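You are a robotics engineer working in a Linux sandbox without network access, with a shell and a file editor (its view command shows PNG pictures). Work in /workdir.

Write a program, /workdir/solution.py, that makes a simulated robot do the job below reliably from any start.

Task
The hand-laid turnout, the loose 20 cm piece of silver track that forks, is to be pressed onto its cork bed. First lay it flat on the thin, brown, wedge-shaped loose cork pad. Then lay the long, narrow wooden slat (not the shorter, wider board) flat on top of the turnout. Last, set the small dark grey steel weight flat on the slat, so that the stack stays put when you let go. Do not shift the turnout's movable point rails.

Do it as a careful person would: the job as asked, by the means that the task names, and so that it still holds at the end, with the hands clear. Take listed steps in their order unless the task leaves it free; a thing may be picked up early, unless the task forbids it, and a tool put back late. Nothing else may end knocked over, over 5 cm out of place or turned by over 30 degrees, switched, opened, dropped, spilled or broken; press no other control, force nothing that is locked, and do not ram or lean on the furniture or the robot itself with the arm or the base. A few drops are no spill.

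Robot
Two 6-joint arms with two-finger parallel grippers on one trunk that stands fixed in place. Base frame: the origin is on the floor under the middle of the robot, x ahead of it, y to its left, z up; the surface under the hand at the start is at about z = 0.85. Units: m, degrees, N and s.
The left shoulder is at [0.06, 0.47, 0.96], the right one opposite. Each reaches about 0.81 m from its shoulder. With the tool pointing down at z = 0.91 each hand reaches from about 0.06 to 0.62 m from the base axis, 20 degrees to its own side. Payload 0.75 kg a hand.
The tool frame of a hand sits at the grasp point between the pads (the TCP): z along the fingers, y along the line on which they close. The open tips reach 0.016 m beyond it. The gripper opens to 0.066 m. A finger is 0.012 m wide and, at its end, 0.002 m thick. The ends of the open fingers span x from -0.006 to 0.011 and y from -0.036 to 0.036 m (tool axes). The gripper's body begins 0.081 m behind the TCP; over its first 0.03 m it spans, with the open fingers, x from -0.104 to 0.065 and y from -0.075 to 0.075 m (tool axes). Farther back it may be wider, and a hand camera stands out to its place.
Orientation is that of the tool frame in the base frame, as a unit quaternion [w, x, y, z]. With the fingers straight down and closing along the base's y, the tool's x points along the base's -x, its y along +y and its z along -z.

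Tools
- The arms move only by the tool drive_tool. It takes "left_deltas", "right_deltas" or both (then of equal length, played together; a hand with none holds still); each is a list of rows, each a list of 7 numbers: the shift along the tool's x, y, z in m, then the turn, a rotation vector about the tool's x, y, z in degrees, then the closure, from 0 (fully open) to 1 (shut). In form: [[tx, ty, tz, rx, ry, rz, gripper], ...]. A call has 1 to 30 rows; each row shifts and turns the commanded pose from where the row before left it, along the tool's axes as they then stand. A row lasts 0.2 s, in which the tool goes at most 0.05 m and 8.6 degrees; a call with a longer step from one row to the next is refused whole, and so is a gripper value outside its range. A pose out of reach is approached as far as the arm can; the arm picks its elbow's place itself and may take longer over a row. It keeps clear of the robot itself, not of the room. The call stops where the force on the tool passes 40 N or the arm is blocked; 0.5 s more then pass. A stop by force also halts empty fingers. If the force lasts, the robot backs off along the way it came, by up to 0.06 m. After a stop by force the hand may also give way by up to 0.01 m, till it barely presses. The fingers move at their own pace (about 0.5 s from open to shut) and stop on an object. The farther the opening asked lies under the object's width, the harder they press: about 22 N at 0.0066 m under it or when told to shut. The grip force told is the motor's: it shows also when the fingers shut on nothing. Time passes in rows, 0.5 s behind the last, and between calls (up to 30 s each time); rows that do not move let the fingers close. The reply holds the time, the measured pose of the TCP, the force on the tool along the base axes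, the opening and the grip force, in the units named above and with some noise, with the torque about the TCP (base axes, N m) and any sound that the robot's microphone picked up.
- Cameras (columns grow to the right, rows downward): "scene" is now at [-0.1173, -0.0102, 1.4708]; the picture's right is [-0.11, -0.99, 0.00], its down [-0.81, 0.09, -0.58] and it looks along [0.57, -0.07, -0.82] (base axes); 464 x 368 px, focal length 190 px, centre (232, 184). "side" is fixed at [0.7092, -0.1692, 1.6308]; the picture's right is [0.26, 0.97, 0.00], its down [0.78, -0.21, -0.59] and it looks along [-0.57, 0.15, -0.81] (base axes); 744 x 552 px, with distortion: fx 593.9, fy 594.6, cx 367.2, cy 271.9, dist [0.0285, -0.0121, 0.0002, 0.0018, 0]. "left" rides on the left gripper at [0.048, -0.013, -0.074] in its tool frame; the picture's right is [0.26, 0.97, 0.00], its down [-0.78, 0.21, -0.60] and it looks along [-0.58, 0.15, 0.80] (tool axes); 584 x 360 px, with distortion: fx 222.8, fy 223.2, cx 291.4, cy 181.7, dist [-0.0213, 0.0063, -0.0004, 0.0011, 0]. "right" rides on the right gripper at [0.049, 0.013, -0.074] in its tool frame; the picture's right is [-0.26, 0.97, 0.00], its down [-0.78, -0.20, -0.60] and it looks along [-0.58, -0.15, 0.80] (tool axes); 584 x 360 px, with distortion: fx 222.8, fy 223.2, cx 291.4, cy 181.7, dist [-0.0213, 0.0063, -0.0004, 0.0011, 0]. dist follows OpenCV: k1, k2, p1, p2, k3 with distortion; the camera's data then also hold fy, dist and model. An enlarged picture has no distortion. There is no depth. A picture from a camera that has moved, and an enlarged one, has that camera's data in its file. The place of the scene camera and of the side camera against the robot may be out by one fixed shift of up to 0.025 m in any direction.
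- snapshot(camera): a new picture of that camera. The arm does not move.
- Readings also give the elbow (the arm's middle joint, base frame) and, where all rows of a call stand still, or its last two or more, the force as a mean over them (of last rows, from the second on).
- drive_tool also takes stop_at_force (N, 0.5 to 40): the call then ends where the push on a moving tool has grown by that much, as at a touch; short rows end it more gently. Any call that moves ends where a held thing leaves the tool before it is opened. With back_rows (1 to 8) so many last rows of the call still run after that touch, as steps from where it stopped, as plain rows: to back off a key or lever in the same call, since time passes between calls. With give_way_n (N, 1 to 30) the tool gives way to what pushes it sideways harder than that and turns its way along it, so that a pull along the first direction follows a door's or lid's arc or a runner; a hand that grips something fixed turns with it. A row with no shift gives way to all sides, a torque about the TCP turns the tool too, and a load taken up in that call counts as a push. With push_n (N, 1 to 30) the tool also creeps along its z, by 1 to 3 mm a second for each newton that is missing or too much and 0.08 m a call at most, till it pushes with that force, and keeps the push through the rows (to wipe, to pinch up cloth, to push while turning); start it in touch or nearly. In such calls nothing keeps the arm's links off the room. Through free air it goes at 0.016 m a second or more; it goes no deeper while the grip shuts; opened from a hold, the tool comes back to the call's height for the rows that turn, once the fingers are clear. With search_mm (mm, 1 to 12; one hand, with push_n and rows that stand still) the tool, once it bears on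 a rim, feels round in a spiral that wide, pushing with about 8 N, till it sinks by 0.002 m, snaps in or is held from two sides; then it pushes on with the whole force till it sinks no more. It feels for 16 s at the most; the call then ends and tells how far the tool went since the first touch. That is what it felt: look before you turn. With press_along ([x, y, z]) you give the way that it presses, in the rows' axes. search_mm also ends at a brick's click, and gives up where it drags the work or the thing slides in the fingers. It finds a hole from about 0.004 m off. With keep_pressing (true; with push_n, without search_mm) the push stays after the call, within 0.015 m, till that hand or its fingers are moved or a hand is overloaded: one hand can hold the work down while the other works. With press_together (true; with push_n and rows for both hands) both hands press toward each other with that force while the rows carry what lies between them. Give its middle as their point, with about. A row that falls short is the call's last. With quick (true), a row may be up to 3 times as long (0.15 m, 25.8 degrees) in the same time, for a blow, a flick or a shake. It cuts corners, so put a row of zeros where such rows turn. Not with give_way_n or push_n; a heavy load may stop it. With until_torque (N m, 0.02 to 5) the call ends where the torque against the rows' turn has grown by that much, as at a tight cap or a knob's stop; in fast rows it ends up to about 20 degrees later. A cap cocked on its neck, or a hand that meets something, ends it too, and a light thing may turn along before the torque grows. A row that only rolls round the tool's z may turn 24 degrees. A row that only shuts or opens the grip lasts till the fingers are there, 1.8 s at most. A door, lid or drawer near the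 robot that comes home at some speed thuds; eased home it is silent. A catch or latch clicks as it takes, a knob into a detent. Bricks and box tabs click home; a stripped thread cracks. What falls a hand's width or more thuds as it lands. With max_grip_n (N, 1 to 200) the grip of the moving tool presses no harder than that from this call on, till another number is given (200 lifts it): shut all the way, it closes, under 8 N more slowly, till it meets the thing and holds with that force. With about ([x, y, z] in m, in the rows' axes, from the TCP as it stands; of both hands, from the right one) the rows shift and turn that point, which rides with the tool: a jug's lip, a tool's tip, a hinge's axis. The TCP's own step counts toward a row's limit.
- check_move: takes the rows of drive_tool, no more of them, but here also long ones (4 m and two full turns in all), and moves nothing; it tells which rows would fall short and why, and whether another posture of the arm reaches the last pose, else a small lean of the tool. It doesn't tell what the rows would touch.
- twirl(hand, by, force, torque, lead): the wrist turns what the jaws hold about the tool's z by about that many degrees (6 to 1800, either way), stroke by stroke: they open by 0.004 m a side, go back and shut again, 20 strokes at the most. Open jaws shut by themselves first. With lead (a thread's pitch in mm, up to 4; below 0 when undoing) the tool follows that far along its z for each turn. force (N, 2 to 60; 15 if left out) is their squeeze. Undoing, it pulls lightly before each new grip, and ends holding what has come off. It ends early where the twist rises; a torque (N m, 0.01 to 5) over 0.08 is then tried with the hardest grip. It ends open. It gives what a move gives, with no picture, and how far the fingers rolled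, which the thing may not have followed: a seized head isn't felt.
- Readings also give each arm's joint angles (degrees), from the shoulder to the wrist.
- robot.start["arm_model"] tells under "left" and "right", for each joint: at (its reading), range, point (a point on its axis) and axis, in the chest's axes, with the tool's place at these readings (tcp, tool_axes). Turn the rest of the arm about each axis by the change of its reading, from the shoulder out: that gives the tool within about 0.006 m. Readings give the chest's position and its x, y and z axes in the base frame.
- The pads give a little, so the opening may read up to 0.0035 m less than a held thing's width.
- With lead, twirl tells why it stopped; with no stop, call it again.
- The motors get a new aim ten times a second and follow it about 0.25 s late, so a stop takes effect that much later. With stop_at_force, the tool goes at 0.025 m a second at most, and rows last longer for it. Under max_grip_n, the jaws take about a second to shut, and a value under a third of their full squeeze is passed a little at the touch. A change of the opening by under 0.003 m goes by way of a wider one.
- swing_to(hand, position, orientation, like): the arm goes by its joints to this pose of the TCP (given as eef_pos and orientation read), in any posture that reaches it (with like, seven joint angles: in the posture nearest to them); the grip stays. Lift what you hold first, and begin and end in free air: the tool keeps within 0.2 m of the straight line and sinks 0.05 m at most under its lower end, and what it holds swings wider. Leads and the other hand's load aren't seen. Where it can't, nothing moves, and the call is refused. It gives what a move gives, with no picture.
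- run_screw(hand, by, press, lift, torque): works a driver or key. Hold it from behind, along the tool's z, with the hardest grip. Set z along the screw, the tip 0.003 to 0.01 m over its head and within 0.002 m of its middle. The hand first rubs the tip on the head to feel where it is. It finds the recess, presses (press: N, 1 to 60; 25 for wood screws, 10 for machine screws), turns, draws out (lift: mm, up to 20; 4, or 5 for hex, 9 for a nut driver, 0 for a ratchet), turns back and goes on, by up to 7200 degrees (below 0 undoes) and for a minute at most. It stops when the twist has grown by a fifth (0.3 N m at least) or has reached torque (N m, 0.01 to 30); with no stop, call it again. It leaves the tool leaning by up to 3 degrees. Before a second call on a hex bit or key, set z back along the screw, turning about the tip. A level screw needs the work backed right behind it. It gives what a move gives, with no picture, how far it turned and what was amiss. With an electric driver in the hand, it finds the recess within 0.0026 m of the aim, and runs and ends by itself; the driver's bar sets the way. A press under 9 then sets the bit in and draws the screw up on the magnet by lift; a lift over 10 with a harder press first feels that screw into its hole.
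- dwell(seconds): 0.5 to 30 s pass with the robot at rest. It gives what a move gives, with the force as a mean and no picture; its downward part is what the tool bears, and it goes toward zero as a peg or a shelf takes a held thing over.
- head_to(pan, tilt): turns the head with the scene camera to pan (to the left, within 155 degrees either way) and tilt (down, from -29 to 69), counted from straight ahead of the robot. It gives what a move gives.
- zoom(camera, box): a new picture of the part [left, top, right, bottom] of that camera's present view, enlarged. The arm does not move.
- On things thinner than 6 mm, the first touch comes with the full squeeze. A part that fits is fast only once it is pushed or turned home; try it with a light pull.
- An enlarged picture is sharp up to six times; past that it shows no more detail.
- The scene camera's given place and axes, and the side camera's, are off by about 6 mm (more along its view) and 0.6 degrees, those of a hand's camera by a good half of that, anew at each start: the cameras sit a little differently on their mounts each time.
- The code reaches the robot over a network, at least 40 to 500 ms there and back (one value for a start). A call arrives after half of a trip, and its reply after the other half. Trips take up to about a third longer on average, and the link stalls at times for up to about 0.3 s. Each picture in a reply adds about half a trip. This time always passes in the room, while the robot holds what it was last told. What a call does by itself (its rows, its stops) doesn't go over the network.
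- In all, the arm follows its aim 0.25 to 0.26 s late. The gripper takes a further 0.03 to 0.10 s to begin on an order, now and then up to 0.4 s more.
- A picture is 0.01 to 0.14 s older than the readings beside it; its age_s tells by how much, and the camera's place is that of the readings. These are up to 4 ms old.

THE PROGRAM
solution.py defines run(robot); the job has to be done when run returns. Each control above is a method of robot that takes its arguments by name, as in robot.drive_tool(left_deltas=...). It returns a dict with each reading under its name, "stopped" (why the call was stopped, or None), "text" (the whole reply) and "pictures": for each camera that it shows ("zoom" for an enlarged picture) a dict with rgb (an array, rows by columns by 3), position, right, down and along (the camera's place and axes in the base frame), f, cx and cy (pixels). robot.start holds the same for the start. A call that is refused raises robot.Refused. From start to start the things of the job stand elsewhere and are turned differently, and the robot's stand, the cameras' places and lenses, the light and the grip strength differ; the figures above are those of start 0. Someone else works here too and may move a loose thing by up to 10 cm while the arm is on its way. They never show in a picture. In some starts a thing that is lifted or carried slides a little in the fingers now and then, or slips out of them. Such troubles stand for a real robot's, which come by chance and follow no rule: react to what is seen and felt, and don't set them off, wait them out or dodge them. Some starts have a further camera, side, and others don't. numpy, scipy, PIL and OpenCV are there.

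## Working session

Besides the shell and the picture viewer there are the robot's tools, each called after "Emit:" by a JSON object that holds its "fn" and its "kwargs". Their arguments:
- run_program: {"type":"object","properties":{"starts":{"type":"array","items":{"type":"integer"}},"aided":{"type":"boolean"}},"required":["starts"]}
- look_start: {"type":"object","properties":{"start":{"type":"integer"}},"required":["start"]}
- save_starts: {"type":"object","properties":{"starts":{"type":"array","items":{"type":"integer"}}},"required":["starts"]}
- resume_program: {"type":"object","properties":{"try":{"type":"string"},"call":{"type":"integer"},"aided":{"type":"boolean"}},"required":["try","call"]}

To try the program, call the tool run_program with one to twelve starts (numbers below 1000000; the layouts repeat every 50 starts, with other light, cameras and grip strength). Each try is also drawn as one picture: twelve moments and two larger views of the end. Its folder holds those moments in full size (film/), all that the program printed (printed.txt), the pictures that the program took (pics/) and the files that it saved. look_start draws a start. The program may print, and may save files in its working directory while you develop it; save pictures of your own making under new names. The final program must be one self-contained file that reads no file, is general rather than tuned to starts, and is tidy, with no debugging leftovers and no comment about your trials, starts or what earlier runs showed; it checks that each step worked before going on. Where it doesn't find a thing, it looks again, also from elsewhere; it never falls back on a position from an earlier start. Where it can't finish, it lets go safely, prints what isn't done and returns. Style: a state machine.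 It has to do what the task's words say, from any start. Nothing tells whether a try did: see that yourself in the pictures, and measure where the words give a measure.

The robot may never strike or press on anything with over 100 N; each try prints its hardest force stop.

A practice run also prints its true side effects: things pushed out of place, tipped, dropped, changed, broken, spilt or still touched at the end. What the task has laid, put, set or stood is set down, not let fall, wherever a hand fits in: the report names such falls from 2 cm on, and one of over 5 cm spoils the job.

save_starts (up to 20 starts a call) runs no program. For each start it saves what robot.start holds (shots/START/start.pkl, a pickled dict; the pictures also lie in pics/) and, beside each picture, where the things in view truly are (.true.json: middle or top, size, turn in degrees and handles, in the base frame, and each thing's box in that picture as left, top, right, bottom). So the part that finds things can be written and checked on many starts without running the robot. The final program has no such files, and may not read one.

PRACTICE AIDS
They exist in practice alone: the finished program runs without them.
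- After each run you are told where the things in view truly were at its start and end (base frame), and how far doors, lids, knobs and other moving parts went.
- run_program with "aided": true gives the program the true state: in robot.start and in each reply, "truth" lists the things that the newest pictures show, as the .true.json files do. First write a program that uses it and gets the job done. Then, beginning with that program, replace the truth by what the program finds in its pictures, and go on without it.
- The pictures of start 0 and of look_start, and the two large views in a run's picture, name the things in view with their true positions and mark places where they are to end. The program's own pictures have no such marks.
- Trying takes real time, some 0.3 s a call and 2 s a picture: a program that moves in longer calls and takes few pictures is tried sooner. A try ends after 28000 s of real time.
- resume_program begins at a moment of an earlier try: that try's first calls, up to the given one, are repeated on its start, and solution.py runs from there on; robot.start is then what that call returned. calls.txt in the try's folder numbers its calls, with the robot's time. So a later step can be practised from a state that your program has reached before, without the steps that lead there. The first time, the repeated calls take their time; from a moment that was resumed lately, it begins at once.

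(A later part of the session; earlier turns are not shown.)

```bash
cd /workdir && cat src/b_arm.py
```

```text
# ---------------------------------------------------------------- arms

class Trouble(Exception):
    """A step did not work out; the job goes on from a fresh look at the bench."""


class Chain:
    """The kinematics of one arm, in its six moving joints (degrees)."""

    JOINTS = [0, 1, 3, 4, 5, 6]

    def __init__(self, model, chest):
        self.rest = np.array(model["at"])[self.JOINTS]
        self.points = carry(chest, model["point"])[self.JOINTS]
        axes = np.array(model["axis"])[self.JOINTS] @ chest[:3, :3].T
        self.axes = axes / np.linalg.norm(axes, axis=1)[:, None]
        self.tool = chest @ pose(model["tcp"], Rotation.from_matrix(np.array(model["tool_axes"]).T).as_matrix())

    def _links(self, joints):
        links = [np.eye(4)]
        for axis, point, angle in zip(self.axes, self.points, joints - self.rest):
            rotation = turn(axis * angle)
            links.append(links[-1] @ pose(point - rotation @ point, rotation))
        return links

    def forward(self, joints):
        return self._links(joints)[-1] @ self.tool

    def solve(self, target, joints):
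        """The joints nearest to the given ones that reach the target, or come as near as they can."""
        joints = np.array(joints, float)
        for _ in range(30):
            links = self._links(joints)
            tool = links[-1] @ self.tool
            shift, spin = gap(tool, target)
            if np.abs(shift).max() < 1e-5 and np.abs(spin).max() < 2e-3:
                break
            axes = np.array([link[:3, :3] @ axis for link, axis in zip(links, self.axes)])
            levers = tool[:3, 3] - [carry(link, point) for link, point in zip(links, self.points)]
            jacobian = np.vstack([np.cross(axes, levers).T, axes.T])
            error = np.append(np.degrees(shift), spin)
            step = np.linalg.solve(jacobian.T @ jacobian + 1e-6 * np.eye(6), jacobian.T @ error)
            joints += step * min(1, 25 / np.abs(step).max())
            joints[2] = max(joints[2], 19)
        return joints


class Arm:
    """One arm, steered by where its hand truly is on the bench map.

    Each picture of the hand's camera refines the model of the joints' offsets. Friction holds
    each joint back by a lag that depends on the way it turns; the commands lead by that lag.
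    """

    MODEL_SPREAD = np.array([2.0] * 6 + [0.001] * 3 + [0.3] * 3 + [0.015, 0.015, 0.003] + [0.3, 0.3, 0.6])
    LAG = np.array([[-0.15, 0.28, -0.03, -0.1, -0.3, -0.15],       # of a joint that turns up
                    [0.15, 2.45, 0.85, 0.1, 0.22, 0.15]])          # of one that turns down
    DEAD_BAND = np.array([0.08, 0.25, 0.15, 0.2, 0.2, 0.3])        # no joint is reversed for less
    # From shoulder to wrist. The straighter the arm, the sooner its friction reads as a force that stops it.
    EASY_STRETCH, SAFE_STRETCH, FULL_STRETCH = 0.555, 0.586, 0.599

    def __init__(self, robot, side):
        start = robot.start
        self.robot, self.side = robot, side
        self.chain = Chain(start["arm_model"][side],
                           pose(start["chest position"], np.array(start["chest axes"]).T))
        self.shoulder = self.chain.points[1]
        self.lag, self.drift, self.way = self.LAG, np.zeros((2, 6)), np.zeros(6)
        self.asked_opening, self.easy_stretch = FULL_OPENING, self.EASY_STRETCH
        self.sightings = []
        self.model, self.nudge = np.zeros(18), np.eye(4)
        self._read(start)
        self.aim = self.joints.copy()
        view = View(start["pictures"][side])
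        view.pose = inverse(self.reading) @ view.pose
        view.fit_fingers(self.opening)
        self.mount = view.pose

    def _read(self, reply):
        w, x, y, z = reply[self.side + "_orientation"]
        self.reading = pose(reply[self.side + "_eef_pos"], Rotation.from_quat([x, y, z, w]).as_matrix())
        self.joints = self.chain.solve(self.reading, np.array(reply[self.side + "_joint angles"])[Chain.JOINTS])
        self.opening = reply[self.side + "_gripper_width"]
        self.grip_force = reply[self.side + "_grasp_force"]
        self.bears = reply[self.side + "_ft_force"][2] > 15     # more than the joints' friction accounts for

    # ---- where the hand is

    @staticmethod
    def _frames(model):
        """The map's pose against the robot and the camera's against its drawn place."""
        middle = np.array([0.35, 0, BENCH_Z])
        rotation = turn(model[15:18])
        return pose(middle + model[12:15] - rotation @ middle, rotation), pose(model[6:9], turn(model[9:12]))

    def _predict(self, model, joints):
        outer, inner = self._frames(model)
        return outer @ self.chain.forward(joints + model[:6]) @ inner

    @property
    def hand(self):
        return self.nudge @ self._predict(self.model, self.joints)

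    def joints_for(self, hand, near):
        outer, inner = self._frames(self.model)
        target = inverse(self.nudge @ outer) @ hand @ inverse(inner)
        return self.chain.solve(target, near + self.model[:6]) - self.model[:6]

    def learn(self, view, joints):
        """Takes in a registered picture of the hand's camera, made at these joints."""
        hand = view.pose @ inverse(self.mount)
        self.sightings = [sighting for sighting in self.sightings[-11:]
                          if np.abs(sighting[0] - joints).max() > 3] + [(joints, hand)]

        def misfit(scaled):
            gaps = [gap(self._predict(scaled * self.MODEL_SPREAD, at), seen) for at, seen in self.sightings]
            return np.concatenate([scaled] + [np.append(shift / 0.0005, spin / 0.12) for shift, spin in gaps])

        self.model = least_squares(misfit, self.model / self.MODEL_SPREAD, max_nfev=4).x * self.MODEL_SPREAD
        self.nudge = hand @ inverse(self._predict(self.model, joints))

    def look(self, bench, held=None):
        """A picture of the hand's camera with its true pose. `held` are the corners of a load, in the hand's frame."""
        view = View(self.robot.snapshot(camera=self.side)["pictures"][self.side])
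        view.hide_fingers()
        for search in (False, True):
            view.pose = self.hand @ self.mount
            backdrop = view if held is None else view.without(carry(self.hand, held))
            equations = bench.register(backdrop, search)
            if equations and self._credible(backdrop, equations[0]):
                note('   look', *[g * k for g, k in zip(gap(self.hand, backdrop.pose @ inverse(self.mount)), (1e3, 1))], search)
                self.learn(backdrop, self.joints)
                break
            note('   registration failed', search)
        view.pose = self.hand @ self.mount
        return view

    def _credible(self, view, matrix):
        """Whether to believe a registered view: one that rests on little grain has to agree with the model."""
        vague = np.trace(np.linalg.inv(matrix[:6, :6])[:3, :3]) > 0.00012 ** 2
        return not (vague and self.sightings and np.linalg.norm(gap(self.hand @ self.mount, view.pose)[1]) > 1.2)

    def bearing(self, places):
        """Direction and distance from the shoulder to places on the map, as complex numbers."""
        return places - self._shoulder() @ (1, 1j, 0)

    def _shoulder(self):
        return carry(self.nudge @ self._frames(self.model)[0], self.shoulder)

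    def stretch(self, wrists, height):
        """How far from the shoulder the wrist is at these places (complex) and this height."""
        return np.hypot(np.abs(self.bearing(wrists)), height - self._shoulder()[2])

    def within_reach(self, hand):
        """The hand's pose, drawn toward the shoulder as far as it takes to keep the elbow well bent."""
        wrist = carry(hand, (0, 0, -HAND_LENGTH))
        out = self.bearing(wrist @ (1, 1j, 0))
        reach = np.sqrt((self.easy_stretch + 0.023) ** 2 - (wrist[2] - self._shoulder()[2]) ** 2)
        back = out * min(0, reach / abs(out) - 1)
        return pose((back.real, back.imag, 0)) @ hand

    def leaning(self, hand):
        """The hand's pose, leant about the fingertips toward the shoulder if it is out of reach otherwise."""
        tip = pose(carry(hand, TIP))
        axis = -1j * np.exp(1j * np.angle(self.bearing(tip[:3, 3] @ (1, 1j, 0))))
        for angle in range(13):
            leant = tip @ pose(rotation=turn((angle * axis.real, angle * axis.imag, 0))) @ inverse(tip) @ hand
            wrist = carry(leant, (0, 0, -HAND_LENGTH))
            if self.stretch(wrist @ (1, 1j, 0), wrist[2] + 0.015) < self.SAFE_STRETCH:
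                break
        return leant

    # ---- moving

    def _drive(self, aims, **options):
        """Sends one row for each set of commanded joints."""
        rows, last = [], self.chain.forward(self.aim)
        closure = float(np.clip(1 - self.asked_opening / FULL_OPENING, 0, 1))
        for aim in aims:
            goal = self.chain.forward(aim)
            shift, spin = gap(last, goal)
            count = int(max(np.linalg.norm(shift) / 0.048, np.linalg.norm(spin) / 8.4)) + 1
            for step in [between(last, goal, (k + 1) / count) for k in range(count)]:
                delta = inverse(last) @ step
                rows.append([*map(float, delta[:3, 3]), *map(float, turn_vector(delta[:3, :3])), closure])
                last = step
        for first in range(0, len(rows), 30):
            reply = self.robot.drive_tool(**{self.side + "_deltas": rows[first:first + 30]}, **options)
            self._read(reply)
            if reply["stopped"]:
                self.aim, self.way = self.joints.copy(), np.zeros(6)
                if "force" in reply["stopped"]:
                    self.easy_stretch = max(self.easy_stretch - 0.008, 0.53)
                raise Trouble(f"{self.side} arm: {reply['stopped']}")
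        self.aim = aims[-1]

    def _load(self, hand):
        """Each joint's lag against its usual one: the shoulder's grows with the reach."""
        return np.array([1, np.linalg.norm((hand[:3, 3] - self.shoulder)[:2]) / 0.5, 1, 1, 1, 1])

    def _follow(self, hands, free):
        """Leads the hand through the poses, a row each. In free air it also learns the lags."""
        joints, aim, aims, start = self.joints, self.aim, [], self.hand[:3, 3]
        for hand in hands:
            goal = self.joints_for(hand, joints)
            moving = ((goal - joints) * self.way > 0) | (np.abs(goal - joints) > self.DEAD_BAND)
            self.way = np.where(moving, np.sign(goal - joints), self.way)
            lags = self._load(hand) * self.lag + np.exp(-np.linalg.norm(hand[:3, 3] - start) / 0.02) * self.drift
            aim = np.where(moving, goal - np.where(self.way > 0, *lags), aim)
            joints = np.where(moving, goal, joints)
            aims.append(aim)
        self._drive(aims + aims[-1:])
        if free:
            extra = np.clip(self.joints - self.aim - self._load(self.hand) * self.lag, -0.6, 0.6)
            extra *= [self.way > 0, self.way < 0]
            self.lag, self.drift = self.lag + 0.12 * extra, 0.7 * extra

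    def twist(self, hand):
        """How far the hand is turned against the line of the arm; the wrist cannot pass half a turn."""
        return wrap(yaw_of(hand @ FINGERS_DOWN) - np.angle(self.bearing(hand[:3, 3] @ (1, 1j, 0)), deg=True))

    def swing(self, start, goal):
        """The hand's turn about the vertical between two poses, the way round that the wrist allows."""
        twist = self.twist(goal) - self.twist(start)
        return twist + wrap(yaw_of(goal @ FINGERS_DOWN) - yaw_of(start @ FINGERS_DOWN) - twist)

    def route(self, *goals, step=0.025):
        """The hand's poses on straight ways from one goal to the next."""
        hands = [self.hand]
        for goal in goals:
            start = hands[-1]
            swing = self.swing(start, goal)
            unturned = pose(goal[:3, 3], turn((0, 0, -swing)) @ goal[:3, :3])
            shift, lean = gap(start, unturned)
            count = int(max(np.linalg.norm(shift) / step, np.linalg.norm(lean) / 4, abs(swing) / 7)) + 1
            for share in np.arange(1, count + 1) / count:
                hand = between(start, unturned, share)
                hands.append(pose(hand[:3, 3], turn((0, 0, share * swing)) @ hand[:3, :3]))
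        return hands

    def move(self, *goals, step=0.025, free=True):
        self._follow(self.route(*goals, step=step)[1:], free)

    def height_over(self, goal):
        return self.hand[2, 3] - goal[2, 3]

    def settle(self, goal, height):
        """Corrects the hand until it stands over the goal at about this height, or bears on something."""
        for _ in range(6):
            shift, spin = gap(self.hand, goal)
            now = self.height_over(goal)
            note('   settle', shift * 1e3, spin)
            aligned = np.hypot(*shift[:2]) < 0.0013 and np.abs(spin).max() < 0.7
            if self.bears or aligned and -0.003 < now - height < 0.0015:
                return
            self.move(raised(goal, now - 0.0003 if -0.002 < now - height < 0 else height), step=0.003)
        if np.hypot(*gap(self.hand, goal)[0][:2]) > 0.004:
            raise Trouble(f"the {self.side} hand does not get to its goal")

    def _sink(self, goal, depth):
        """Lowers the hand toward the goal and past it, yielding the height asked for after each small step."""
        height = self.height_over(goal)
        while height > -depth:
            height = min(height, self.height_over(goal)) - np.clip(height / 3, 0.001, 0.004)
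            self.move(raised(goal, height), step=0.002, free=height > 0.003)
            note('   down %.1f' % (height * 1e3), gap(goal, self.hand)[0] * 1e3, gap(goal, self.hand)[1])
            yield height

    def lower(self, goal):
        """Lowers the hand until it is at the goal, bears on something, or stalls though asked to go past it."""
        for height in self._sink(goal, 0.003):
            if self.height_over(goal) < 0.0007 or self.bears or height < min(self.height_over(goal) - 0.003, 0):
                return

    def rest(self, share=1.0):
        """Takes a share of the lead out of the joints' commands, so that the hand creeps or presses less."""
        neutral = self.joints - self._load(self.hand) * self.lag.mean(0)
        self._drive([self.aim + share * (neutral - self.aim)])
        self.way = np.zeros(6)

    def touch(self, goal, opening):
        """Lowers the hand until it stalls or the fingertips rub, which shows as force in a short closing stroke."""
        self.asked_opening = opening + 0.0035
        for height in self._sink(goal, 0.008):
            if self.height_over(goal) > height + 0.008:
                raise Trouble(f"the {self.side} fingers have come down on something")
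            if min(height, self.height_over(goal)) < 0.002:
                self.set_opening(opening)
                note('   rub %.1f %.1f' % (self.grip_force, 1e3 * (self.opening - opening)))
                if self.grip_force > 0.9 or height < min(self.height_over(goal) - 0.0036, -0.002):
                    return
                self.asked_opening = opening + 0.0035
        raise Trouble(f"the {self.side} hand finds nothing to land on")

    def upright(self, x, y, z):
        """The hand pointing down, with y counted toward the arm's own side."""
        return pose((x, y if self.side == "left" else -y, z)) @ FINGERS_DOWN

    def park(self):
        """Swings the hand out of the head's view, by its joints."""
        target = self.upright(0.26, 0.37, 1.12)
        x, y, z, w = Rotation.from_matrix(target[:3, :3]).as_quat()
        like = np.insert(self.chain.solve(target, self.chain.rest), 2, 0)
        self._read(self.robot.swing_to(hand=self.side, position=[float(v) for v in target[:3, 3]],
                                       orientation=[float(v) for v in (w, x, y, z)],
                                       like=[float(v) for v in like]))
        self.aim, self.way = self.chain.solve(target, self.joints), np.zeros(6)

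    def set_opening(self, opening, limit=200):
        self.asked_opening = opening
        self._drive([self.aim], max_grip_n=limit)

    def slacken(self):
        """Grips so lightly that a heavy load creeps down its last millimetres and lands without a bump."""
        self._drive([self.aim] * 80, max_grip_n=1)

    def pinch(self, width):
        """Closes slowly, so as not to jolt the thing, and squeezes once it is there. Tells whether it is."""
        for limit in (7, 7, 7, 7, 7, 11, 16):
            self.set_opening(width - 0.005, limit)
            note('   pinch', limit, '%.1f %.1f' % (self.opening * 1e3, self.grip_force))
            if self.opening < width + 0.0004:
                break
            if self.grip_force > 3:     # the fingertips stick on the bench and must not snap shut as they come free
                self.asked_opening = self.opening
                self.rest(0.12)
        if abs(self.opening - width) < 0.003:
            self.set_opening(0)
            note('   squeeze %.1f %.1f' % (self.opening * 1e3, self.grip_force))
        return abs(self.opening - width) < 0.003
```

```bash
cd /workdir && sed -n 1,420p src/c_job.py
```

```text
# ---------------------------------------------------------------- the bench as a whole

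class Scene:
    """What the head's camera shows: the map of the bench and the places of the things on it."""

    CLUTTER_HEIGHT = 0.032
    # How far a thing may lie from its seat: lengthwise, sideways and turned.
    LEEWAY = {TURNOUT: (0.019, 0.0065, 5), SLAT: (0.014, 0.0045, 4), WEIGHT: (0.014, 0.0045, 12)}

    def __init__(self, robot):
        self.robot, self.places, self.earlier = robot, {}, {}
        robot.head_to(pan=0, tilt=52)
        whole = View(robot.snapshot(camera="scene")["pictures"]["scene"])
        size = np.array(whole.log.shape[1::-1]) * whole.focal[0] / 740
        middles = whole.project([(0.37, 0.215, BENCH_Z), (0.37, -0.205, BENCH_Z)])
        self.boxes = [[int(value) for value in (*(middle - size / 2), *(middle + size / 2))] for middle in middles]
        self.tilt, self.rise = np.eye(3), 0.0
        self.grey_before = None     # the grey parts of the map when the turnout was last seen uncovered
        self.photograph()

    def photograph(self):
        self.pictures = [self.robot.zoom(camera="scene", box=box)["pictures"]["zoom"] for box in self.boxes]
        self.earlier, self.places = {**self.earlier, **self.places}, {}
        self._draw_map()

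    def _draw_map(self):
        views = [View(picture) for picture in self.pictures]
        for view in views:
            view.pose = pose(view.eye + (0, 0, self.rise), self.tilt @ view.pose[:3, :3])
        self.bench = BenchMap(views)

    def calibrate(self, hand_views):
        """Corrects the camera's tilt by pictures of the hands' cameras and its height by the things' sizes."""
        equations = [self.bench.register(view, search=True) for view in hand_views]
        self.tilt = turn(camera_tilt([equation for equation in equations if equation]))
        self._draw_map()
        for _ in range(2):
            scale = np.mean([shape.apparent_size(self.bench) or 1 for shape in (TURNOUT, SLAT)])
            self.rise += (self.bench.eye[2] - BENCH_Z) * (1 / scale - 1)
            note('calibrated', [e is not None for e in equations], turn_vector(self.tilt), round(scale, 4))
            self._draw_map()

    def locate(self, view, least=0.66):
        """Seeks the things that are still missing in a map, from the top of the stack down."""
        for shape in STACK[::-1]:
            if shape not in self.places:
                self._seek(shape, view, least)
            if shape in self.places:
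                view = view.without(shape.body(self.places[shape], 0.001))
        if TURNOUT in self.places and not self.load_on(TURNOUT, self.places[TURNOUT]):
            self.grey_before = grow(self._grey(), 4)

    def _seek(self, shape, view, least):
        earlier = self.earlier.get(shape)
        note(dump=('known', view, shape.name, earlier))
        place = shape.find(view, earlier, min(least, 0.54) if shape is WEIGHT else least)   # it may lie on its side
        if place is not None:
            place = self._rest(shape, place, view.eye)
        if earlier is not None:     # within the stack, edges crowd and hide each other: what the hands knew holds
            covered = bool(self.load_on(shape, earlier))
            if place is None:
                place = earlier if covered else None
            elif (covered or earlier[2, 3] > BENCH_Z) and shape.near(earlier, place, (0.005, 0.0035, 3)):
                place = earlier
        if place is not None:
            self.places[shape] = place

    def _rest(self, shape, place, eye):
        """Slides a place along the line of sight until it rests on the bench or on a thing lower in the stack."""
        def at_level(level):
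            sight = eye - (place @ shape.face)[:3, 3]
            x, y, _ = place[:3, 3] + sight * (level - place[2, 3]) / sight[2]
            return level_pose(x, y, level, yaw_of(place))

        for lower in STACK[:STACK.index(shape)][::-1]:
            if lower in self.earlier:
                lifted = at_level(self.earlier[lower][2, 3] + lower.height)
                if lower.near(self.earlier[lower], lifted, (lower.length / 2, lower.width / 2, np.inf)):
                    return lifted
        return at_level(BENCH_Z)

    def load_on(self, shape, place, margin=0.0):
        """The things later in the stack that lie on a thing at this place, or within a margin of it."""
        return [upper for upper in STACK[STACK.index(shape) + 1:] if upper in self.places
                and overlap(upper.footprint(self.places[upper]), shape.footprint(place, margin))]

    def ground(self, shape, area):
        """The level of the highest top in an area, apart from this thing's own."""
        return max([place[2, 3] + other.height for other, place in self.places.items()
                    if other is not shape and overlap(area, other.footprint(place, 0.001))], default=BENCH_Z)

    def under(self, shape, margin):
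        """The things lower in the stack that a thing, widened by a margin, lies over."""
        area = shape.footprint(self.places[shape], margin)
        return [lower for lower in STACK[:STACK.index(shape)] if overlap(area, lower.footprint(self.places[lower]))]

    def slat_on_top(self):
        """Whether the slat lies level on what is under it, its middle well within that thing's edges."""
        return any(lower.near(self.places[lower], self.places[SLAT], (0.4 * lower.length, 0.3 * lower.width, np.inf))
                   for lower in self.under(SLAT, 0)[-1:])

    def seat(self, shape):
        """Where a thing belongs: centred on the one before it in the stack."""
        return self.places[below(shape)] @ pose((0, 0, below(shape).height))

    def _seated(self, shape):
        """Whether a thing is seen on its seat. One that already bears a load is given more leeway."""
        if shape not in self.places or below(shape) not in self.places:
            return False
        place = self.places[shape]
        leeway = np.array(self.LEEWAY[shape]) * (1.4 if self.load_on(shape, place) else 1)
        return shape.near(self.seat(shape), place, leeway) and not (shape is TURNOUT and self._track_sticks_out())

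    def _grey(self):
        """Where the map is much less yellow than wood, as the track and the weight are."""
        return shrink((blur(self.bench.log, 1.5) - self.bench.colour) @ HUES[:, 1] < -0.1, 1)

    def _track_sticks_out(self):
        """Whether track shows beside the slat where there was none: the covered turnout has been knocked."""
        if self.grey_before is None or WEIGHT not in self.places:
            return False
        around = self.bench.covered_by(TURNOUT.footprint(self.places[TURNOUT], 0.03))
        around &= ~self.bench.covered_by(WEIGHT.body(self.places[WEIGHT], 0.008))
        note('   sticks out', np.count_nonzero(around & self._grey() & ~self.grey_before))
        return np.count_nonzero(around & self._grey() & ~self.grey_before) > 300

    def unseated(self):
        """The things from the first one on that is not seen to lie on its seat."""
        return next((STACK[index:] for index in range(1, len(STACK)) if not self._seated(STACK[index])), ())

    def _clutter(self, size):
        """Where the map shows something other than bare wood or the job's things, at least `size` mm thick."""
        mask = shrink(grow(~self.bench.wood, 4), 4) & self.bench.clear
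        for shape, place in self.places.items():
            mask &= ~self.bench.covered_by(shape.body(place, 0.007))
        return grow(shrink(mask, size // 2), size // 2 - 2)

    def room(self, *ignored):
        """A function that tells how far places (complex) are from the bench's edge and from all other things."""
        bench = self.bench
        taken = self._clutter(8) | ~bench.clear
        for shape, place in self.places.items():
            if shape not in ignored:
                taken |= bench.covered_by(shape.footprint(place, 0.002))
        if PAD not in ignored and TURNOUT not in ignored:
            taken |= bench.covered_by(TURNOUT.footprint(self.seat(TURNOUT)))
        return bench.distance_to(taken)

    def highest_under(self, moved, way):
        """The level of the highest top that a thing passes over on its way through these places."""
        level, clutter = BENCH_Z, self._clutter(22)
        for place in way:
            swept = moved.footprint(raised(place, BENCH_Z - place[2, 3]), 0.012)
            if clutter[self.bench.covered_by(swept)].any():
                return BENCH_Z + self.CLUTTER_HEIGHT
            for shape, other in self.places.items():
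                if shape is not moved and overlap(swept, shape.footprint(other)):
                    level = max(level, other[2, 3] + shape.height)
        return level


# ---------------------------------------------------------------- planning

def flat(place):
    """A place as a position and a heading, both complex."""
    return place[:3, 3] @ (1, 1j, 0), np.exp(1j * np.radians(yaw_of(place)))


class Grip:
    """How a hand takes a thing: at which of its holds, which way round, and leaning by how much."""

    def __init__(self, arm, shape, hold, flip, pitch):
        self.arm, self.shape, self.flip, self.pitch = arm, shape, flip, pitch
        self.frame, self.width = hold
        self.offset = self.frame[0, 3]
        # Held near an end or in leaning fingers, the turnout pivots and trails its other end.
        self.drags = shape is TURNOUT and (pitch != 0 or abs(self.offset) > 0.06)
        self.endwise = self.width == shape.length
        self.keys = [(shape, self.offset), (shape, self.offset, arm, flip, pitch)]

    @classmethod
    def choices(cls, arms, shape):
        return [cls(arm, shape, hold, flip, pitch) for arm in arms for hold in shape.holds
                for flip in (0, 180) for pitch in (0, -8, 8, -16, 16, -24, 24)]

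    def hand(self, place):
        """The hand's pose on the thing: fingertips level with its underside, or higher on the tall weight."""
        height = 0.0043 * abs(np.sin(np.radians(self.pitch))) + self.shape.grip_height
        lean = pose(rotation=turn((0, -self.pitch, 0)))
        return place @ self.frame @ level_pose(0, 0, height, self.flip) @ lean @ FINGERS_DOWN @ pose(-TIP)

    def cost(self, start, goal, gain=0.0):
        """How awkward it is to carry the thing between flat places (also arrays of them); infinite if impossible.

        `gain` is the reach that the hand may add at the goal by leaning.
        """
        pitch, length = np.radians(self.pitch), HAND_LENGTH + TIP[2]
        height = BENCH_Z + 0.025 + length * np.cos(pitch)
        tips = [position + flat(self.frame)[0] * heading for position, heading in (start, goal)]
        facing = flat(self.frame)[1] * (-1 if self.flip else 1)
        twists = [np.angle(heading * facing / self.arm.bearing(tip)) for tip, (_, heading) in zip(tips, (start, goal))]
        twist, swing = np.maximum(np.abs(twists[0]), np.abs(twists[1])), twists[1] - twists[0]
        longest, possible = 0, twist < np.radians(155)
        for share in np.linspace(0, 1, 5):
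            tip = tips[0] + share * (tips[1] - tips[0])
            ahead = np.exp(1j * (np.angle(self.arm.bearing(tip)) + twists[0] + share * swing))
            stretch = self.arm.stretch(tip - length * np.sin(pitch) * ahead, height)
            longest, possible = np.maximum(longest, stretch), possible & (stretch < Arm.FULL_STRETCH + share * gain)
        off_centre = (self.offset - self.shape.holds[0][0][0, 3]) / 0.01
        if self.shape is TURNOUT:
            off_centre = np.clip(off_centre / 0.3, -6, 3.4)
        cost = ((np.maximum(longest - self.arm.easy_stretch, 0) / 0.013) ** 3 + (self.pitch / 8) ** 2
                + (twist / np.radians(130)) ** 2 + np.abs(swing) / 4 + off_centre ** 2)
        if self.drags:
            cost = (cost + (25 if self.pitch else 0) + np.abs(tips[1] - tips[0]) / 0.004
                    + np.abs(np.angle(goal[1] / start[1], deg=True)))
        return np.where(possible, cost, np.inf)

    def cost_to_seat(self, start, seat):
        if self.drags:
            return np.full(np.shape(start[0]), np.inf)
        return self.cost(start, flat(seat), gain=0.03)

    def _lanes(self, scene):
        """The areas that the closing fingertips sweep, left and right of the thing, and the ground's level in each."""
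        lane = np.array([(x, self.width / 2 + y, 0) for x in (-0.005, 0.005) for y in (-0.001, 0.007)])
        lanes = [carry(scene.places[self.shape] @ self.frame, lane * (1, side, 1)) for side in (1, -1)]
        return lanes, [scene.ground(self.shape, lane) for lane in lanes]

    def taking_cost(self, scene, room, failed):
        """The cost of earlier failures and of what is under the fingers; a raised one could catch the point rails."""
        lanes, levels = self._lanes(scene)
        rails = carry(scene.places[TURNOUT], POINT_RAILS)
        catches = any(level > BENCH_Z and overlap(lane, rails) for lane, level in zip(lanes, levels))
        cost = 1.5 * sum(map(failed.count, self.keys))
        if self.shape is SLAT and scene.slat_on_top():
            return cost + 8 * catches
        space = room(np.mean(lanes, 1) @ (1, 1j, 0)).min()
        return cost + (max(0, 0.012 - space) / 0.0036) ** 2 + (sum(levels) - 2 * BENCH_Z) / 0.00005 + 300 * catches

    def hovers(self, scene):
        """Whether the fingertips stop in the air: on the weight, on top of the stack and past the bench's edge."""
        over_bench = scene.bench.clear[scene.bench.covered_by(np.vstack(self._lanes(scene)[0]))].any()
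        return self.shape is WEIGHT or self.shape is SLAT and scene.slat_on_top() or not over_bench

    def footing(self, scene):
        """The thing's place as the fingers have to meet it.

        A thin thing may lean on what lies beside it: the lower fingertip then goes down to the ground
        and the other one stays just above its own. On the tall weight both stay above the higher one,
        and on a slat that lies on top of the stack, above its underside.
        """
        place, (left, right) = scene.places[self.shape], self._lanes(scene)[1]
        if self.shape is SLAT and scene.slat_on_top():
            return raised(place, scene.ground(SLAT, SLAT.footprint(place)) + 0.0012 - place[2, 3])
        if self.shape is WEIGHT:
            return raised(place, max(0, max(left, right) - 0.002 - place[2, 3]))
        step = left - right + 0.001 * np.sign(round(left - right, 4))
        roll = pose(rotation=turn((np.degrees(np.arctan2(step, self.width + 0.008)), 0, 0)))
        return raised(place, min(left, right) + abs(step) / 2 - place[2, 3]) @ self.frame @ roll @ inverse(self.frame)


def cramp(shape, room, positions, headings):
    """What it costs that flat places are cramped for a thing; infinite where it does not fit."""
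    corners = shape.footprint(np.eye(4)) @ (1, 1j, 0)
    outline = np.linspace(corners, np.roll(corners, -1), 12, endpoint=False).ravel()
    frame, width = shape.holds[0]
    fingers = frame[0, 3] + np.array([1j, -1j]) * (width / 2 + 0.008)
    space = room(positions + headings * np.append(outline, fingers)[:, None]).min(0)
    return np.where(space > 0.008, (np.maximum(0.025 - space, 0) / 0.01) ** 2, np.inf)


def free_spots(shape, room):
    """The flat places where a thing can be put down on the bench, and their costs."""
    xs, ys, yaws = np.meshgrid(np.arange(0.18, 0.5, 0.012), np.arange(-0.25, 0.25, 0.012), np.arange(0, 360, 15))
    positions, headings = (xs + 1j * ys).ravel(), np.exp(1j * np.radians(yaws.ravel()))
    costs = cramp(shape, room, positions, headings)
    usable = np.isfinite(costs)
    return (positions[usable], headings[usable]), costs[usable]


def cheapest_spot(spots, costs):
    position, heading = spots[0][costs.argmin()], spots[1][costs.argmin()]
    return level_pose(position.real, position.imag, BENCH_Z, np.angle(heading, deg=True))


def plan_transfer(scene, arms, shape, aside, failed):
    """Options (cost, grip, goal, purpose) for the next carry of a thing.

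    The goal is the thing's seat if one hand can well bring it there and it is not to go aside,
    else a free spot from where it can be brought there.
    """
    place, room = scene.places[shape], scene.room(shape)
    grips = Grip.choices(arms, shape)
    seats = [scene.seat(shape if not aside else TURNOUT) @ level_pose(0, 0, 0, flip)
             for flip in range(0, 360, shape.period)]
    taking = {grip: grip.taking_cost(scene, room, failed) for grip in grips}
    options = [(taking[grip] + grip.cost_to_seat(flat(place), seat), grip, seat, "seat")
               for grip in grips for seat in seats if not aside]
    spots, cramped = free_spots(shape, room)
    if len(cramped) and all(cost > 8 for cost, *_ in options):
        onward = np.min([grip.cost_to_seat(spots, seat) for grip in grips for seat in seats], 0)
        detour = 8 + cramped + (np.minimum(onward, 60) if aside else onward)
        detour[np.abs(spots[0] - flat(place)[0]) < 0.02] = np.inf
        for grip in grips:
            costs = taking[grip] + grip.cost(flat(place), spots) + detour
            options.append((costs.min(), grip, cheapest_spot(spots, costs), "spot"))
    return options


def plan_tipping(scene, arms, failed):
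    """Options for a weight that lies on its side: it is taken by its ends and rolled past its tipping point."""
    room, ends = scene.room(WEIGHT), (level_pose(0, 0, 0, 90), WEIGHT.length)
    spots, cramped = free_spots(WEIGHT, room)
    options = []
    for arm, flip, pitch in product(arms, (0, 180), (24, -24)):
        grip, rolled = Grip(arm, WEIGHT, ends, flip, pitch), Grip(arm, WEIGHT, ends, flip, -pitch)
        costs = grip.cost(flat(scene.places[WEIGHT]), spots) + rolled.cost(spots, spots) + 5 * cramped
        on_edge = raised(rolled.hand(cheapest_spot(spots, costs)) @ inverse(grip.hand(np.eye(4))), 0.0055)
        options.append((costs.min() + grip.taking_cost(scene, room, failed), grip, on_edge, "spot"))
    return options


def plan_sliding(scene, arms, failed):
    """Options for a slat that lies too close beside the stack for a finger: it is slid away by its top."""
    place, top = scene.places[SLAT], (level_pose(0, 0, SLAT.height, 90), 0.04)
    goal = place @ pose((0, -0.02 * np.sign(SLAT.offset(place, scene.places[PAD])[1]), 0))
    grips = [Grip(arm, SLAT, top, flip, pitch) for arm, flip, pitch in product(arms, (0, 180), range(-24, 25, 8))]
    return [(40 + grip.cost(flat(place), flat(goal)) + sum(map(failed.count, grip.keys)), grip, goal, "slide")
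            for grip in grips]


def plan_raking(scene, arms, shape, failed):
    """Options for a thing that lies far out: a leaning hand sets its fingertips down behind it and draws it in."""
    place, room = scene.places[shape], scene.room(shape)
    position, heading = flat(place)
    if any(abs(arm.bearing(position)) < Arm.EASY_STRETCH for arm in arms):
        return []
    edges = [(hold[0, 3] + out * width / 2, out) for hold, width in shape.holds for out in (1j, -1j)]
    edges += [(out * shape.length / 2, out) for out in (1, -1)]
    options = []
    for arm, (edge, out), pitch, stroke in product(arms, edges, (24, 32, 40), (0.014, 0.026, 0.04)):
        tip, goal = edge + (0.012 + shape.height) * out, place @ pose((-stroke * out.real, -stroke * out.imag, 0))
        bearing = arm.bearing(position + tip * heading) / heading
        gain = stroke * np.cos(np.angle(bearing / out))
        if gain > 0.01:
            behind = level_pose(tip.real, tip.imag, -shape.grip_height, np.angle(bearing, deg=True))
            grip = Grip(arm, shape, (behind, 0), 0, pitch)
            cost = grip.cost(flat(place), flat(goal)) + cramp(shape, room, *flat(goal))[0] - gain / 0.001
            options.append((cost + grip.taking_cost(scene, room, failed), grip, goal, "slide"))
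    return [option for option in options if np.isfinite(option[0])]


def plan_way(scene, grip, held, end):
    """The cost of the best way to carry a load to a pose of the hand, and the pose at that way's bend.

    The load is to stay over the bench and, as it may sag or slip, not to pass over other things.
    """
    arm, shape, start = grip.arm, grip.shape, grip.arm.hand
    first, last, swing = flat(start)[0], flat(end)[0], arm.swing(start, end)
    xs, ys, shares = np.meshgrid(*[np.linspace(-0.12, 0.12, 9)] * 2, np.linspace(0, 1, 5))
    bends, shares = (first + last) / 2 + (xs + 1j * ys).ravel(), shares.ravel()
    hands, turns = [np.vstack([np.linspace(begin, middle, 20), np.linspace(middle, finish, 20)])
                    for begin, middle, finish in ((first, bends, last), (0, shares * swing, swing))]

    def track(point):
        return hands + (point @ (1, 1j, 0) - first) * np.exp(1j * np.radians(turns))

    def length_near(along, distance):
        places = track(carry(start @ held, (along * shape.length, 0, 0)))
        nearness = np.clip(1 - (distance(places[1:]) - shape.width / 2) / 0.015, 0, 1)
        return (np.abs(np.diff(places, axis=0)) * nearness).sum(0)

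    cost = np.abs(bends - first) + np.abs(last - bends) + 0.02 * np.abs(shares - 0.5)
    cost += 20 * length_near(0, scene.bench.distance_to(~scene.bench.clear))
    for room in (scene.room(shape), scene.room(shape, *STACK[:STACK.index(shape)])):
        cost += 2 * sum(length_near(along, room) for along in np.linspace(-0.47, 0.47, 6))
    wrist = carry(start, (0, 0, -HAND_LENGTH))
    stretch = arm.stretch(track(wrist), wrist[2])
    cost += 100 * np.maximum(stretch.max(0) - max(arm.easy_stretch + 0.02, stretch[[0, -1]].max()), 0)
    twists = arm.twist(start) + turns - np.angle(arm.bearing(hands) / arm.bearing(first), deg=True)
    cost += np.maximum(np.abs(twists).max(0) - 160, 0)
    bend, share = bends[cost.argmin()], shares[cost.argmin()]
    note('   way %.2f direct %.2f' % (cost.min(), cost[len(cost) // 2]), np.round(1e3 * (bend - (first + last) / 2)), share)
    return cost.min(), pose((bend.real, bend.imag, start[2, 3]), turn((0, 0, share * swing)) @ start[:3, :3])


# ---------------------------------------------------------------- the job

class Job:
    """A state machine: each state is a method that returns the next one."""

    MAX_TROUBLES, MAX_CARRIES = 16, 28
    AWKWARD = 45                            # the cost of a carry with the arm nearly straight
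    CLEARANCE = 0.024                       # under a load, which may sag or slide in the fingers
    HIGHEST_CARRY = BENCH_Z + 0.045
    SHORT_BY = {TURNOUT: 0.0012, SLAT: 0.003, WEIGHT: 0.003}
    LOOKOUTS = ((0.42, 0.22), (0.42, 0.05), (0.3, 0.05), (0.3, 0.22))

    def __init__(self, robot):
        self.robot = robot
        self.arms = [Arm(robot, side) for side in ("left", "right")]
        self.first_views = [(View(robot.start["pictures"][arm.side]), arm.joints) for arm in self.arms]
        self.scene = None
        self.grip = self.goal = None        # of the carry under way
        self.purpose = None                 # of that carry: "seat", "spot", "slide" or "back"
        self.held = None                    # the thing's pose in the hand's frame
        self.failed = []                    # the keys of the grips that ended in trouble
        self.doubted = {}                   # places at which a hand's camera has missed a thing
        self.weight_tipped = False          # whether the fingers have felt the weight lying on its side
        self.slat_missed = False            # whether they have closed over the slat, which is thus not leaning
        self.pad_raked = False              # a second stroke would take the pad out of its place
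        self.troubles = self.carries = 0

    def run(self):
        state = self.prepare
        while state:
            note(state.__name__)
```

```bash
cd /workdir && sed -n 420,900p src/c_job.py
```

```text
            note(state.__name__)
            try:
                state = state()
            except (Trouble, self.robot.Refused, cv2.error, ValueError) as trouble:
                print(f"{state.__name__}: {trouble}")
                note('TROUBLE', trouble)
                self.troubles += 1
                if self.grip:       # a thing may slip from the best hold, so only a failed grasp counts against that
                    self.failed += self.grip.keys if self.held is None else self.grip.keys[1:]
                state = self.recover if self.troubles < self.MAX_TROUBLES + 8 else self.report

    # ---- states

    def prepare(self):
        """Clears the head's view, maps the bench and ties the arms to that map."""
        for arm in self.arms:
            arm.park()
        self.scene = Scene(self.robot)
        self.scene.calibrate([view for view, _ in self.first_views])
        for arm, (view, joints) in zip(self.arms, self.first_views):
            if self.scene.bench.register(view, search=True):
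                arm.learn(view, joints)
        return self.survey

    def survey(self):
        """Finds all things anew, with the hands clear."""
        self.scene.photograph()
        self.scene.locate(self.scene.bench)
        if self.troubles > self.MAX_TROUBLES or self.carries > self.MAX_CARRIES or not self.scene.unseated():
            return self.report
        return self.look_around if self.missing() else self.decide

    def look_around(self):
        """Seeks what the head's camera misses with the hands' cameras."""
        maps = [self.scene.bench]
        for arm in self.arms:
            for x, y in self.LOOKOUTS:
                if self.missing():
                    arm.move(arm.within_reach(arm.upright(x, y, BENCH_Z + 0.16)), step=0.04)
                    maps.append(BenchMap([arm.look(self.scene.bench)]))
                    self.scene.locate(maps[-1])
            arm.park()
        for least in (0.6, 0.54, 0.48):     # a thing that leans on another shows its outline less well
            for view in maps:
                if self.missing():
                    self.scene.locate(view, least)
        if self.missing():
            raise Trouble("not found: " + ", ".join(self.missing()))
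        return self.decide if self.scene.unseated() else self.report

    def decide(self):
        """Plans the next carry: the lowest thing that is not on its seat, or first what is in its way."""
        scene = self.scene
        shape, *later = scene.unseated()
        in_the_way = scene.load_on(shape, scene.places[shape]) + [
            other for other in later if other in scene.places
            and overlap(other.footprint(scene.places[other], 0.008), shape.footprint(scene.seat(shape)))]
        shape = max(in_the_way, key=STACK.index, default=shape)
        # Fingers that take a thing off the stack may drag what is under it, so that has to be seen bare again.
        aside = bool(in_the_way) or bool(scene.under(shape, 0.005))
        if shape is WEIGHT and self.weight_tipped:
            options, self.weight_tipped = plan_tipping(scene, self.arms, self.failed), False
        else:
            options = plan_transfer(scene, self.arms, shape, aside, self.failed)
        if shape is SLAT and aside and not scene.under(SLAT, -0.008 if self.slat_missed else -0.003):
            options, self.slat_missed = options + plan_sliding(scene, self.arms, self.failed), False
        if not aside:
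            options = self.draw_nearer(shape, options) or options
        cost, *plan = min(options, key=lambda option: option[0], default=(np.inf,))
        if np.isinf(cost):
            raise Trouble(f"no hand can bring the {shape.name} to its place")
        note('PLAN', shape.name, plan[0].arm.side, 'offset', round(plan[0].offset, 3), 'flip', plan[0].flip, 'pitch', plan[0].pitch, plan[2], plan[1][:3, 3], round(yaw_of(plan[1])), 'cost %.1f' % cost, 'endwise' * bool(plan[0].endwise))
        self.grip, self.goal, self.purpose = plan
        self.carries += 1
        return self.approach

    def approach(self):
        """Brings the open fingers down over the thing, looking twice whether it is still there."""
        grip, arm, shape = self.grip, self.grip.arm, self.grip.shape
        arm.asked_opening = grip.width + 0.016
        arm.move(arm.within_reach(raised(grip.hand(self.scene.places[shape]), 0.085)), step=0.04)
        self.confirm(shape)
        hand = grip.hand(grip.footing(self.scene))
        clear = 0.024 if shape is WEIGHT else 0.009
        arm.move(raised(hand, clear + 0.025), raised(hand, clear + 0.005), step=0.012)
        self.confirm(shape)
        arm.settle(grip.hand(grip.footing(self.scene)), clear)
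        return self.slide if self.purpose == "slide" else self.grasp

    def slide(self):
        """Draws the thing over the bench, with the fingertips pressed on its top or set down behind it."""
        grip, arm = self.grip, self.grip.arm
        hand = grip.hand(self.scene.places[grip.shape])
        arm.touch(hand, grip.width + 0.008)
        depth = arm.height_over(hand) - 0.004
        self.pad_raked |= grip.shape is PAD
        arm.move(raised(hand, depth), raised(grip.hand(self.goal), depth - 0.003), step=0.003, free=False)
        note('   slid', gap(grip.hand(self.goal), arm.hand)[0] * 1e3)
        return self.let_go

    def grasp(self):
        """Takes the thing by its sides; the thin ones need the fingertips down on what they lie on."""
        grip, arm, shape = self.grip, self.grip.arm, self.grip.shape
        place = grip.footing(self.scene)
        hand = grip.hand(place)
        note('   footing', turn_vector((inverse(self.scene.places[shape]) @ place)[:3, :3]), np.array(grip._lanes(self.scene)[1]) * 1e3 - 850)
        if grip.hovers(self.scene):
            place = self.scene.places[shape]
            arm.lower(hand)
            arm.rest()
        else:
            arm.touch(hand, grip.width + 0.008)
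        if not arm.pinch(grip.width):
            self.weight_tipped = shape is WEIGHT and not grip.endwise and arm.pinch(shape.height)
            self.slat_missed = shape is SLAT
            raise Trouble(f"the {shape.name} is not properly between the fingers")
        note('   grasped', gap(hand, arm.hand)[0] * 1e3, gap(hand, arm.hand)[1])
        along, _, up = carry(inverse(place), arm.hand[:3, 3]) - carry(inverse(place), hand[:3, 3])
        self.held = inverse(hand) @ place @ pose((-along, 0, -up))
        arm.move(raised(arm.hand, 0.008), raised(arm.hand, self.CLEARANCE), step=0.008)
        self.check_load()
        return self.transport

    def transport(self):
        """Carries the thing over its goal. It stops beside a seat first, to see the support."""
        arm, shape = self.grip.arm, self.grip.shape
        if self.purpose == "seat":
            above = raised(self.goal @ inverse(self.held), 0.03)
            sides = [pose(self.goal[:3, :3] @ (0, side, 0) + above[:3, :3] @ (0.025, 0, 0) * (1, 1, 0)) @ above
                     for side in (0.05, -0.05)]
            self.travel(arm.within_reach(min(sides, key=lambda hand: 2 * abs(arm.bearing(flat(hand)[0]))
                                             + plan_way(self.scene, self.grip, self.held, arm.within_reach(hand))[0])))
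            on_seat = inverse(self.scene.seat(shape)) @ self.goal
            self.confirm(below(shape), self.check_load())
            self.goal = self.scene.seat(shape) @ on_seat
        hand = self.hand_at_goal()
        self.travel(hand)
        arm.move(raised(hand, 0.013), step=0.01)
        self.check_load()
        arm.settle(hand, 0.008)
        return self.set_down

    def set_down(self):
        """Lowers the thing onto its goal. On the stack it stops just short: rubbing would drag what lies there."""
        arm, shape = self.grip.arm, self.grip.shape
        arm.lower(raised(self.hand_at_goal(), self.SHORT_BY[shape] if self.goal[2, 3] > BENCH_Z else 0))
        landed = arm.hand @ self.held
        note('   landed', gap(self.goal, landed)[0] * 1e3, gap(self.goal, landed)[1])
        self.scene.places[shape] = level_pose(*landed[:2, 3], self.goal[2, 3], yaw_of(landed))
        if shape is WEIGHT and self.purpose == "seat":
            self.held = None
            arm.slacken()
        return self.let_go

    def let_go(self):
        """Opens the fingers a little, draws them straight up and clears the view."""
        arm, self.held = self.grip.arm, None
        arm.set_opening(self.grip.width + 0.012)
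        if arm.hand[2, 3] < BENCH_Z + 0.08:
            arm.move(raised(arm.hand, 0.01), raised(arm.hand, 0.03),
                     arm.within_reach(raised(arm.hand, 0.09)), step=0.015)
        arm.park()
        self.grip = None
        return self.survey

    def recover(self):
        """Puts back what the hand still holds, or puts it down on the spot if that has failed too."""
        if self.grip is None:
            for arm in self.arms:
                arm.park()
            return self.survey if self.scene else self.prepare
        if not self.holding() or self.troubles > self.MAX_TROUBLES + 4:
            return self.let_go
        if self.purpose != "back":
            self.goal, self.purpose = self.scene.places[self.grip.shape], "back"
            return self.transport
        here = self.grip.arm.hand @ self.held
        self.goal = level_pose(*here[:2, 3], BENCH_Z, yaw_of(here))
        return self.set_down

    def report(self):
        left = self.scene.unseated() if self.scene else STACK[1:]
        for shape in left:
            print(f"Not done: the {shape.name} is not seen lying on the {below(shape).name}.")
        if not left:
            print("Done: turnout on the cork pad, slat on the turnout, weight on the slat.")

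    # ---- steps and checks that the states share

    def missing(self):
        """The names of the things that the next carry needs and that have not been found."""
        needed = STACK[:len(STACK) - len(self.scene.unseated()) + 1]
        return [shape.name for shape in needed if shape not in self.scene.places]

    def draw_nearer(self, shape, options):
        """Options to rake in what is hard to reach. The pad, or a weight in the way, is moved only if it must be."""
        scene, cost = self.scene, min([option[0] for option in options], default=np.inf)
        if shape is TURNOUT:
            return plan_raking(scene, self.arms, PAD, self.failed) if np.isinf(cost) and not self.pad_raked else []
        rakes = plan_raking(scene, self.arms, shape, self.failed) if cost > self.AWKWARD else []
        if np.isinf(cost) and not rakes and scene.load_on(shape, scene.places[shape], margin=0.04):
            return plan_transfer(scene, self.arms, WEIGHT, True, self.failed)
        return rakes

    def holding(self):
        return self.held is not None and self.grip.arm.opening > self.grip.width - 0.004

    def hand_at_goal(self):
        return self.grip.arm.leaning(self.goal @ inverse(self.held))

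    def travel(self, hand):
        """Carries the load over to the hand's pose, just high enough to clear what lies on the way."""
        arm, shape = self.grip.arm, self.grip.shape
        way = [arm.hand, plan_way(self.scene, self.grip, self.held, hand)[1], hand]
        level = self.scene.highest_under(shape, [step @ self.held for step in arm.route(*way[1:], step=0.015)])
        for index, load in enumerate([step @ self.held for step in way]):
            lift = level + self.CLEARANCE - carry(load, shape.corners)[:, 2].min()
            way[index] = raised(way[index], min(lift, self.HIGHEST_CARRY - load[2, 3]))
        note('   travel', [round(1e3 * ((end @ self.held)[2, 3] - BENCH_Z)) for end in way])
        arm.move(*way, step=0.02)

    def confirm(self, shape, view=None):
        """Makes sure with the hand's camera that a thing still lies where it was, and corrects a small miss."""
        view = view or self.grip.arm.look(self.scene.bench)
        known = self.scene.places[shape]
        if shape.share_in_view(view, known) < 0.15:
            return
        place, score, _ = shape.fit(view, known)
        _, sideways, turned = shape.offset(known, place)
        note(dump=('confirm', view, shape.name, known))
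        note('   confirm', shape.name, shape.offset(known, place) * (1e3, 1e3, 1), 'score %.2f' % score)
        if score < 0.55:
            vouched_for = shape in self.doubted and shape.near(self.doubted[shape], known, (0.002, 0.0015, 1.5))
            if not vouched_for or score < 0.25:
                self.doubted[shape] = known
                raise Trouble(f"the {shape.name} is not where it was")
        elif abs(sideways) > 0.002 or abs(turned) > 2.5:
            self.scene.places[shape] = known @ level_pose(0, sideways, 0, turned)

    def check_load(self):
        """Makes sure that the thing is still in the fingers; returns the hand's picture without it."""
        arm, shape = self.grip.arm, self.grip.shape
        if not self.holding():
            raise Trouble(f"the {shape.name} has slipped out")
        view = arm.look(self.scene.bench, shape.body(self.held, 0.004))
        note(dump=('load', view, shape.name, arm.hand @ self.held, arm.hand))
        if shape is WEIGHT and not self.grip.endwise:
            self.held = inverse(arm.hand) @ shape.fit_in_fingers(view, arm.hand @ self.held)
        return view.without(shape.body(arm.hand @ self.held, 0.002))
```

```bash
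cd /workdir && cut -c1-150 runs/059_start1205/calls.txt
```

```text
1 1.7 s swing_to
2 3.1 s swing_to
3 4.3 s head_to
4 4.4 s snapshot
5 4.6 s zoom
6 4.8 s zoom
7 13.0 s zoom
8 13.2 s zoom
9 17.2 s drive_tool
10 17.3 s snapshot
11 19.8 s drive_tool
12 19.9 s snapshot
13 21.4 s drive_tool
14 22.7 s drive_tool
15 23.9 s drive_tool
16 24.9 s drive_tool
17 26.2 s drive_tool
18 27.3 s drive_tool
19 28.6 s drive_tool
20 32.9 s drive_tool
21 33.9 s drive_tool
22 35.8 s drive_tool
23 35.9 s snapshot
24 38.4 s drive_tool
25 38.5 s snapshot
26 40.7 s drive_tool
27 41.7 s drive_tool
28 41.9 s snapshot
29 43.3 s drive_tool
30 44.5 s drive_tool
31 45.6 s drive_tool
32 46.6 s drive_tool
33 47.6 s drive_tool
34 48.6 s drive_tool
35 49.7 s drive_tool
36 51.9 s drive_tool
37 53.3 s swing_to
38 53.5 s zoom
39 53.6 s zoom
40 59.0 s drive_tool
41 59.2 s snapshot
42 61.8 s drive_tool
43 61.9 s snapshot
44 63.7 s drive_tool
45 64.9 s drive_tool
46 66.1 s drive_tool
47 67.2 s drive_tool
48 68.5 s drive_tool
49 69.5 s drive_tool
50 70.3 s drive_tool
51 75.9 s drive_tool
52 77.3 s drive_tool
53 79.3 s drive_tool
54 80.1 s drive_tool
55 82.0 s drive_tool
56 82.1 s snapshot
57 86.0 s drive_tool
58 87.2 s drive_tool
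59 87.3 s snapshot
60 88.8 s drive_tool
61 89.8 s drive_tool
62 90.8 s drive_tool
63 92.1 s drive_tool
64 93.3 s drive_tool
65 94.5 s drive_tool
66 95.5 s drive_tool
67 96.6 s drive_tool
68 97.9 s drive_tool
69 100.3 s drive_tool
70 102.4 s swing_to
71 102.5 s zoom
72 102.7 s zoom
73 107.0 s drive_tool
74 107.1 s snapshot
75 109.8 s drive_tool
76 109.9 s snapshot
77 111.4 s drive_tool
78 112.6 s drive_tool
79 113.8 s drive_tool
80 115.1 s drive_tool
81 116.1 s drive_tool
82 116.9 s drive_tool
83 117.9 s drive_tool
84 119.3 s drive_tool
85 120.3 s drive_tool
86 121.1 s drive_tool
87 122.3 s drive_tool
88 123.2 s drive_tool
89 124.4 s drive_tool
90 125.2 s drive_tool
91 126.6 s drive_tool
92 127.7 s drive_tool
93 130.3 s drive_tool
94 131.1 s drive_tool
95 132.9 s drive_tool
96 133.0 s snapshot
97 136.9 s drive_tool
98 137.0 s snapshot
99 139.2 s drive_tool
100 140.4 s drive_tool
101 140.5 s snapshot
102 142.0 s drive_tool
103 143.1 s drive_tool
104 144.3 s drive_tool
105 145.3 s drive_tool
106 146.4 s drive_tool
107 147.7 s drive_tool
108 149.9 s drive_tool
109 151.4 s swing_to
110 151.5 s zoom
111 151.7 s zoom
112 156.2 s drive_tool
113 156.3 s snapshot
114 158.5 s drive_tool
115 158.6 s snapshot
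116 160.1 s drive_tool
117 161.5 s drive_tool
118 163.0 s drive_tool
119 164.6 s drive_tool
120 165.8 s drive_tool
121 166.8 s drive_tool
122 168.2 s drive_tool
123 169.2 s drive_tool
124 170.4 s drive_tool
125 171.2 s drive_tool
126 173.3 s drive_tool
127 174.1 s drive_tool
128 175.9 s drive_tool
129 176.0 s snapshot
130 180.1 s drive_tool
131 180.2 s snapshot
132 182.8 s drive_tool
133 183.8 s drive_tool
134 183.9 s snapshot
135 185.4 s drive_tool
136 186.5 s drive_tool
137 187.5 s drive_tool
138 188.5 s drive_tool
139 189.6 s drive_tool
140 196.2 s drive_tool
141 202.9 s drive_tool
142 207.5 s drive_tool
143 208.8 s drive_tool
144 211.0 s drive_tool
145 212.6 s swing_to
146 212.7 s zoom
147 212.8 s zoom
```

```bash
cd /workdir && printf 'def run(robot):\n    pass\n' > solution.py
```

```text
(no output)
```

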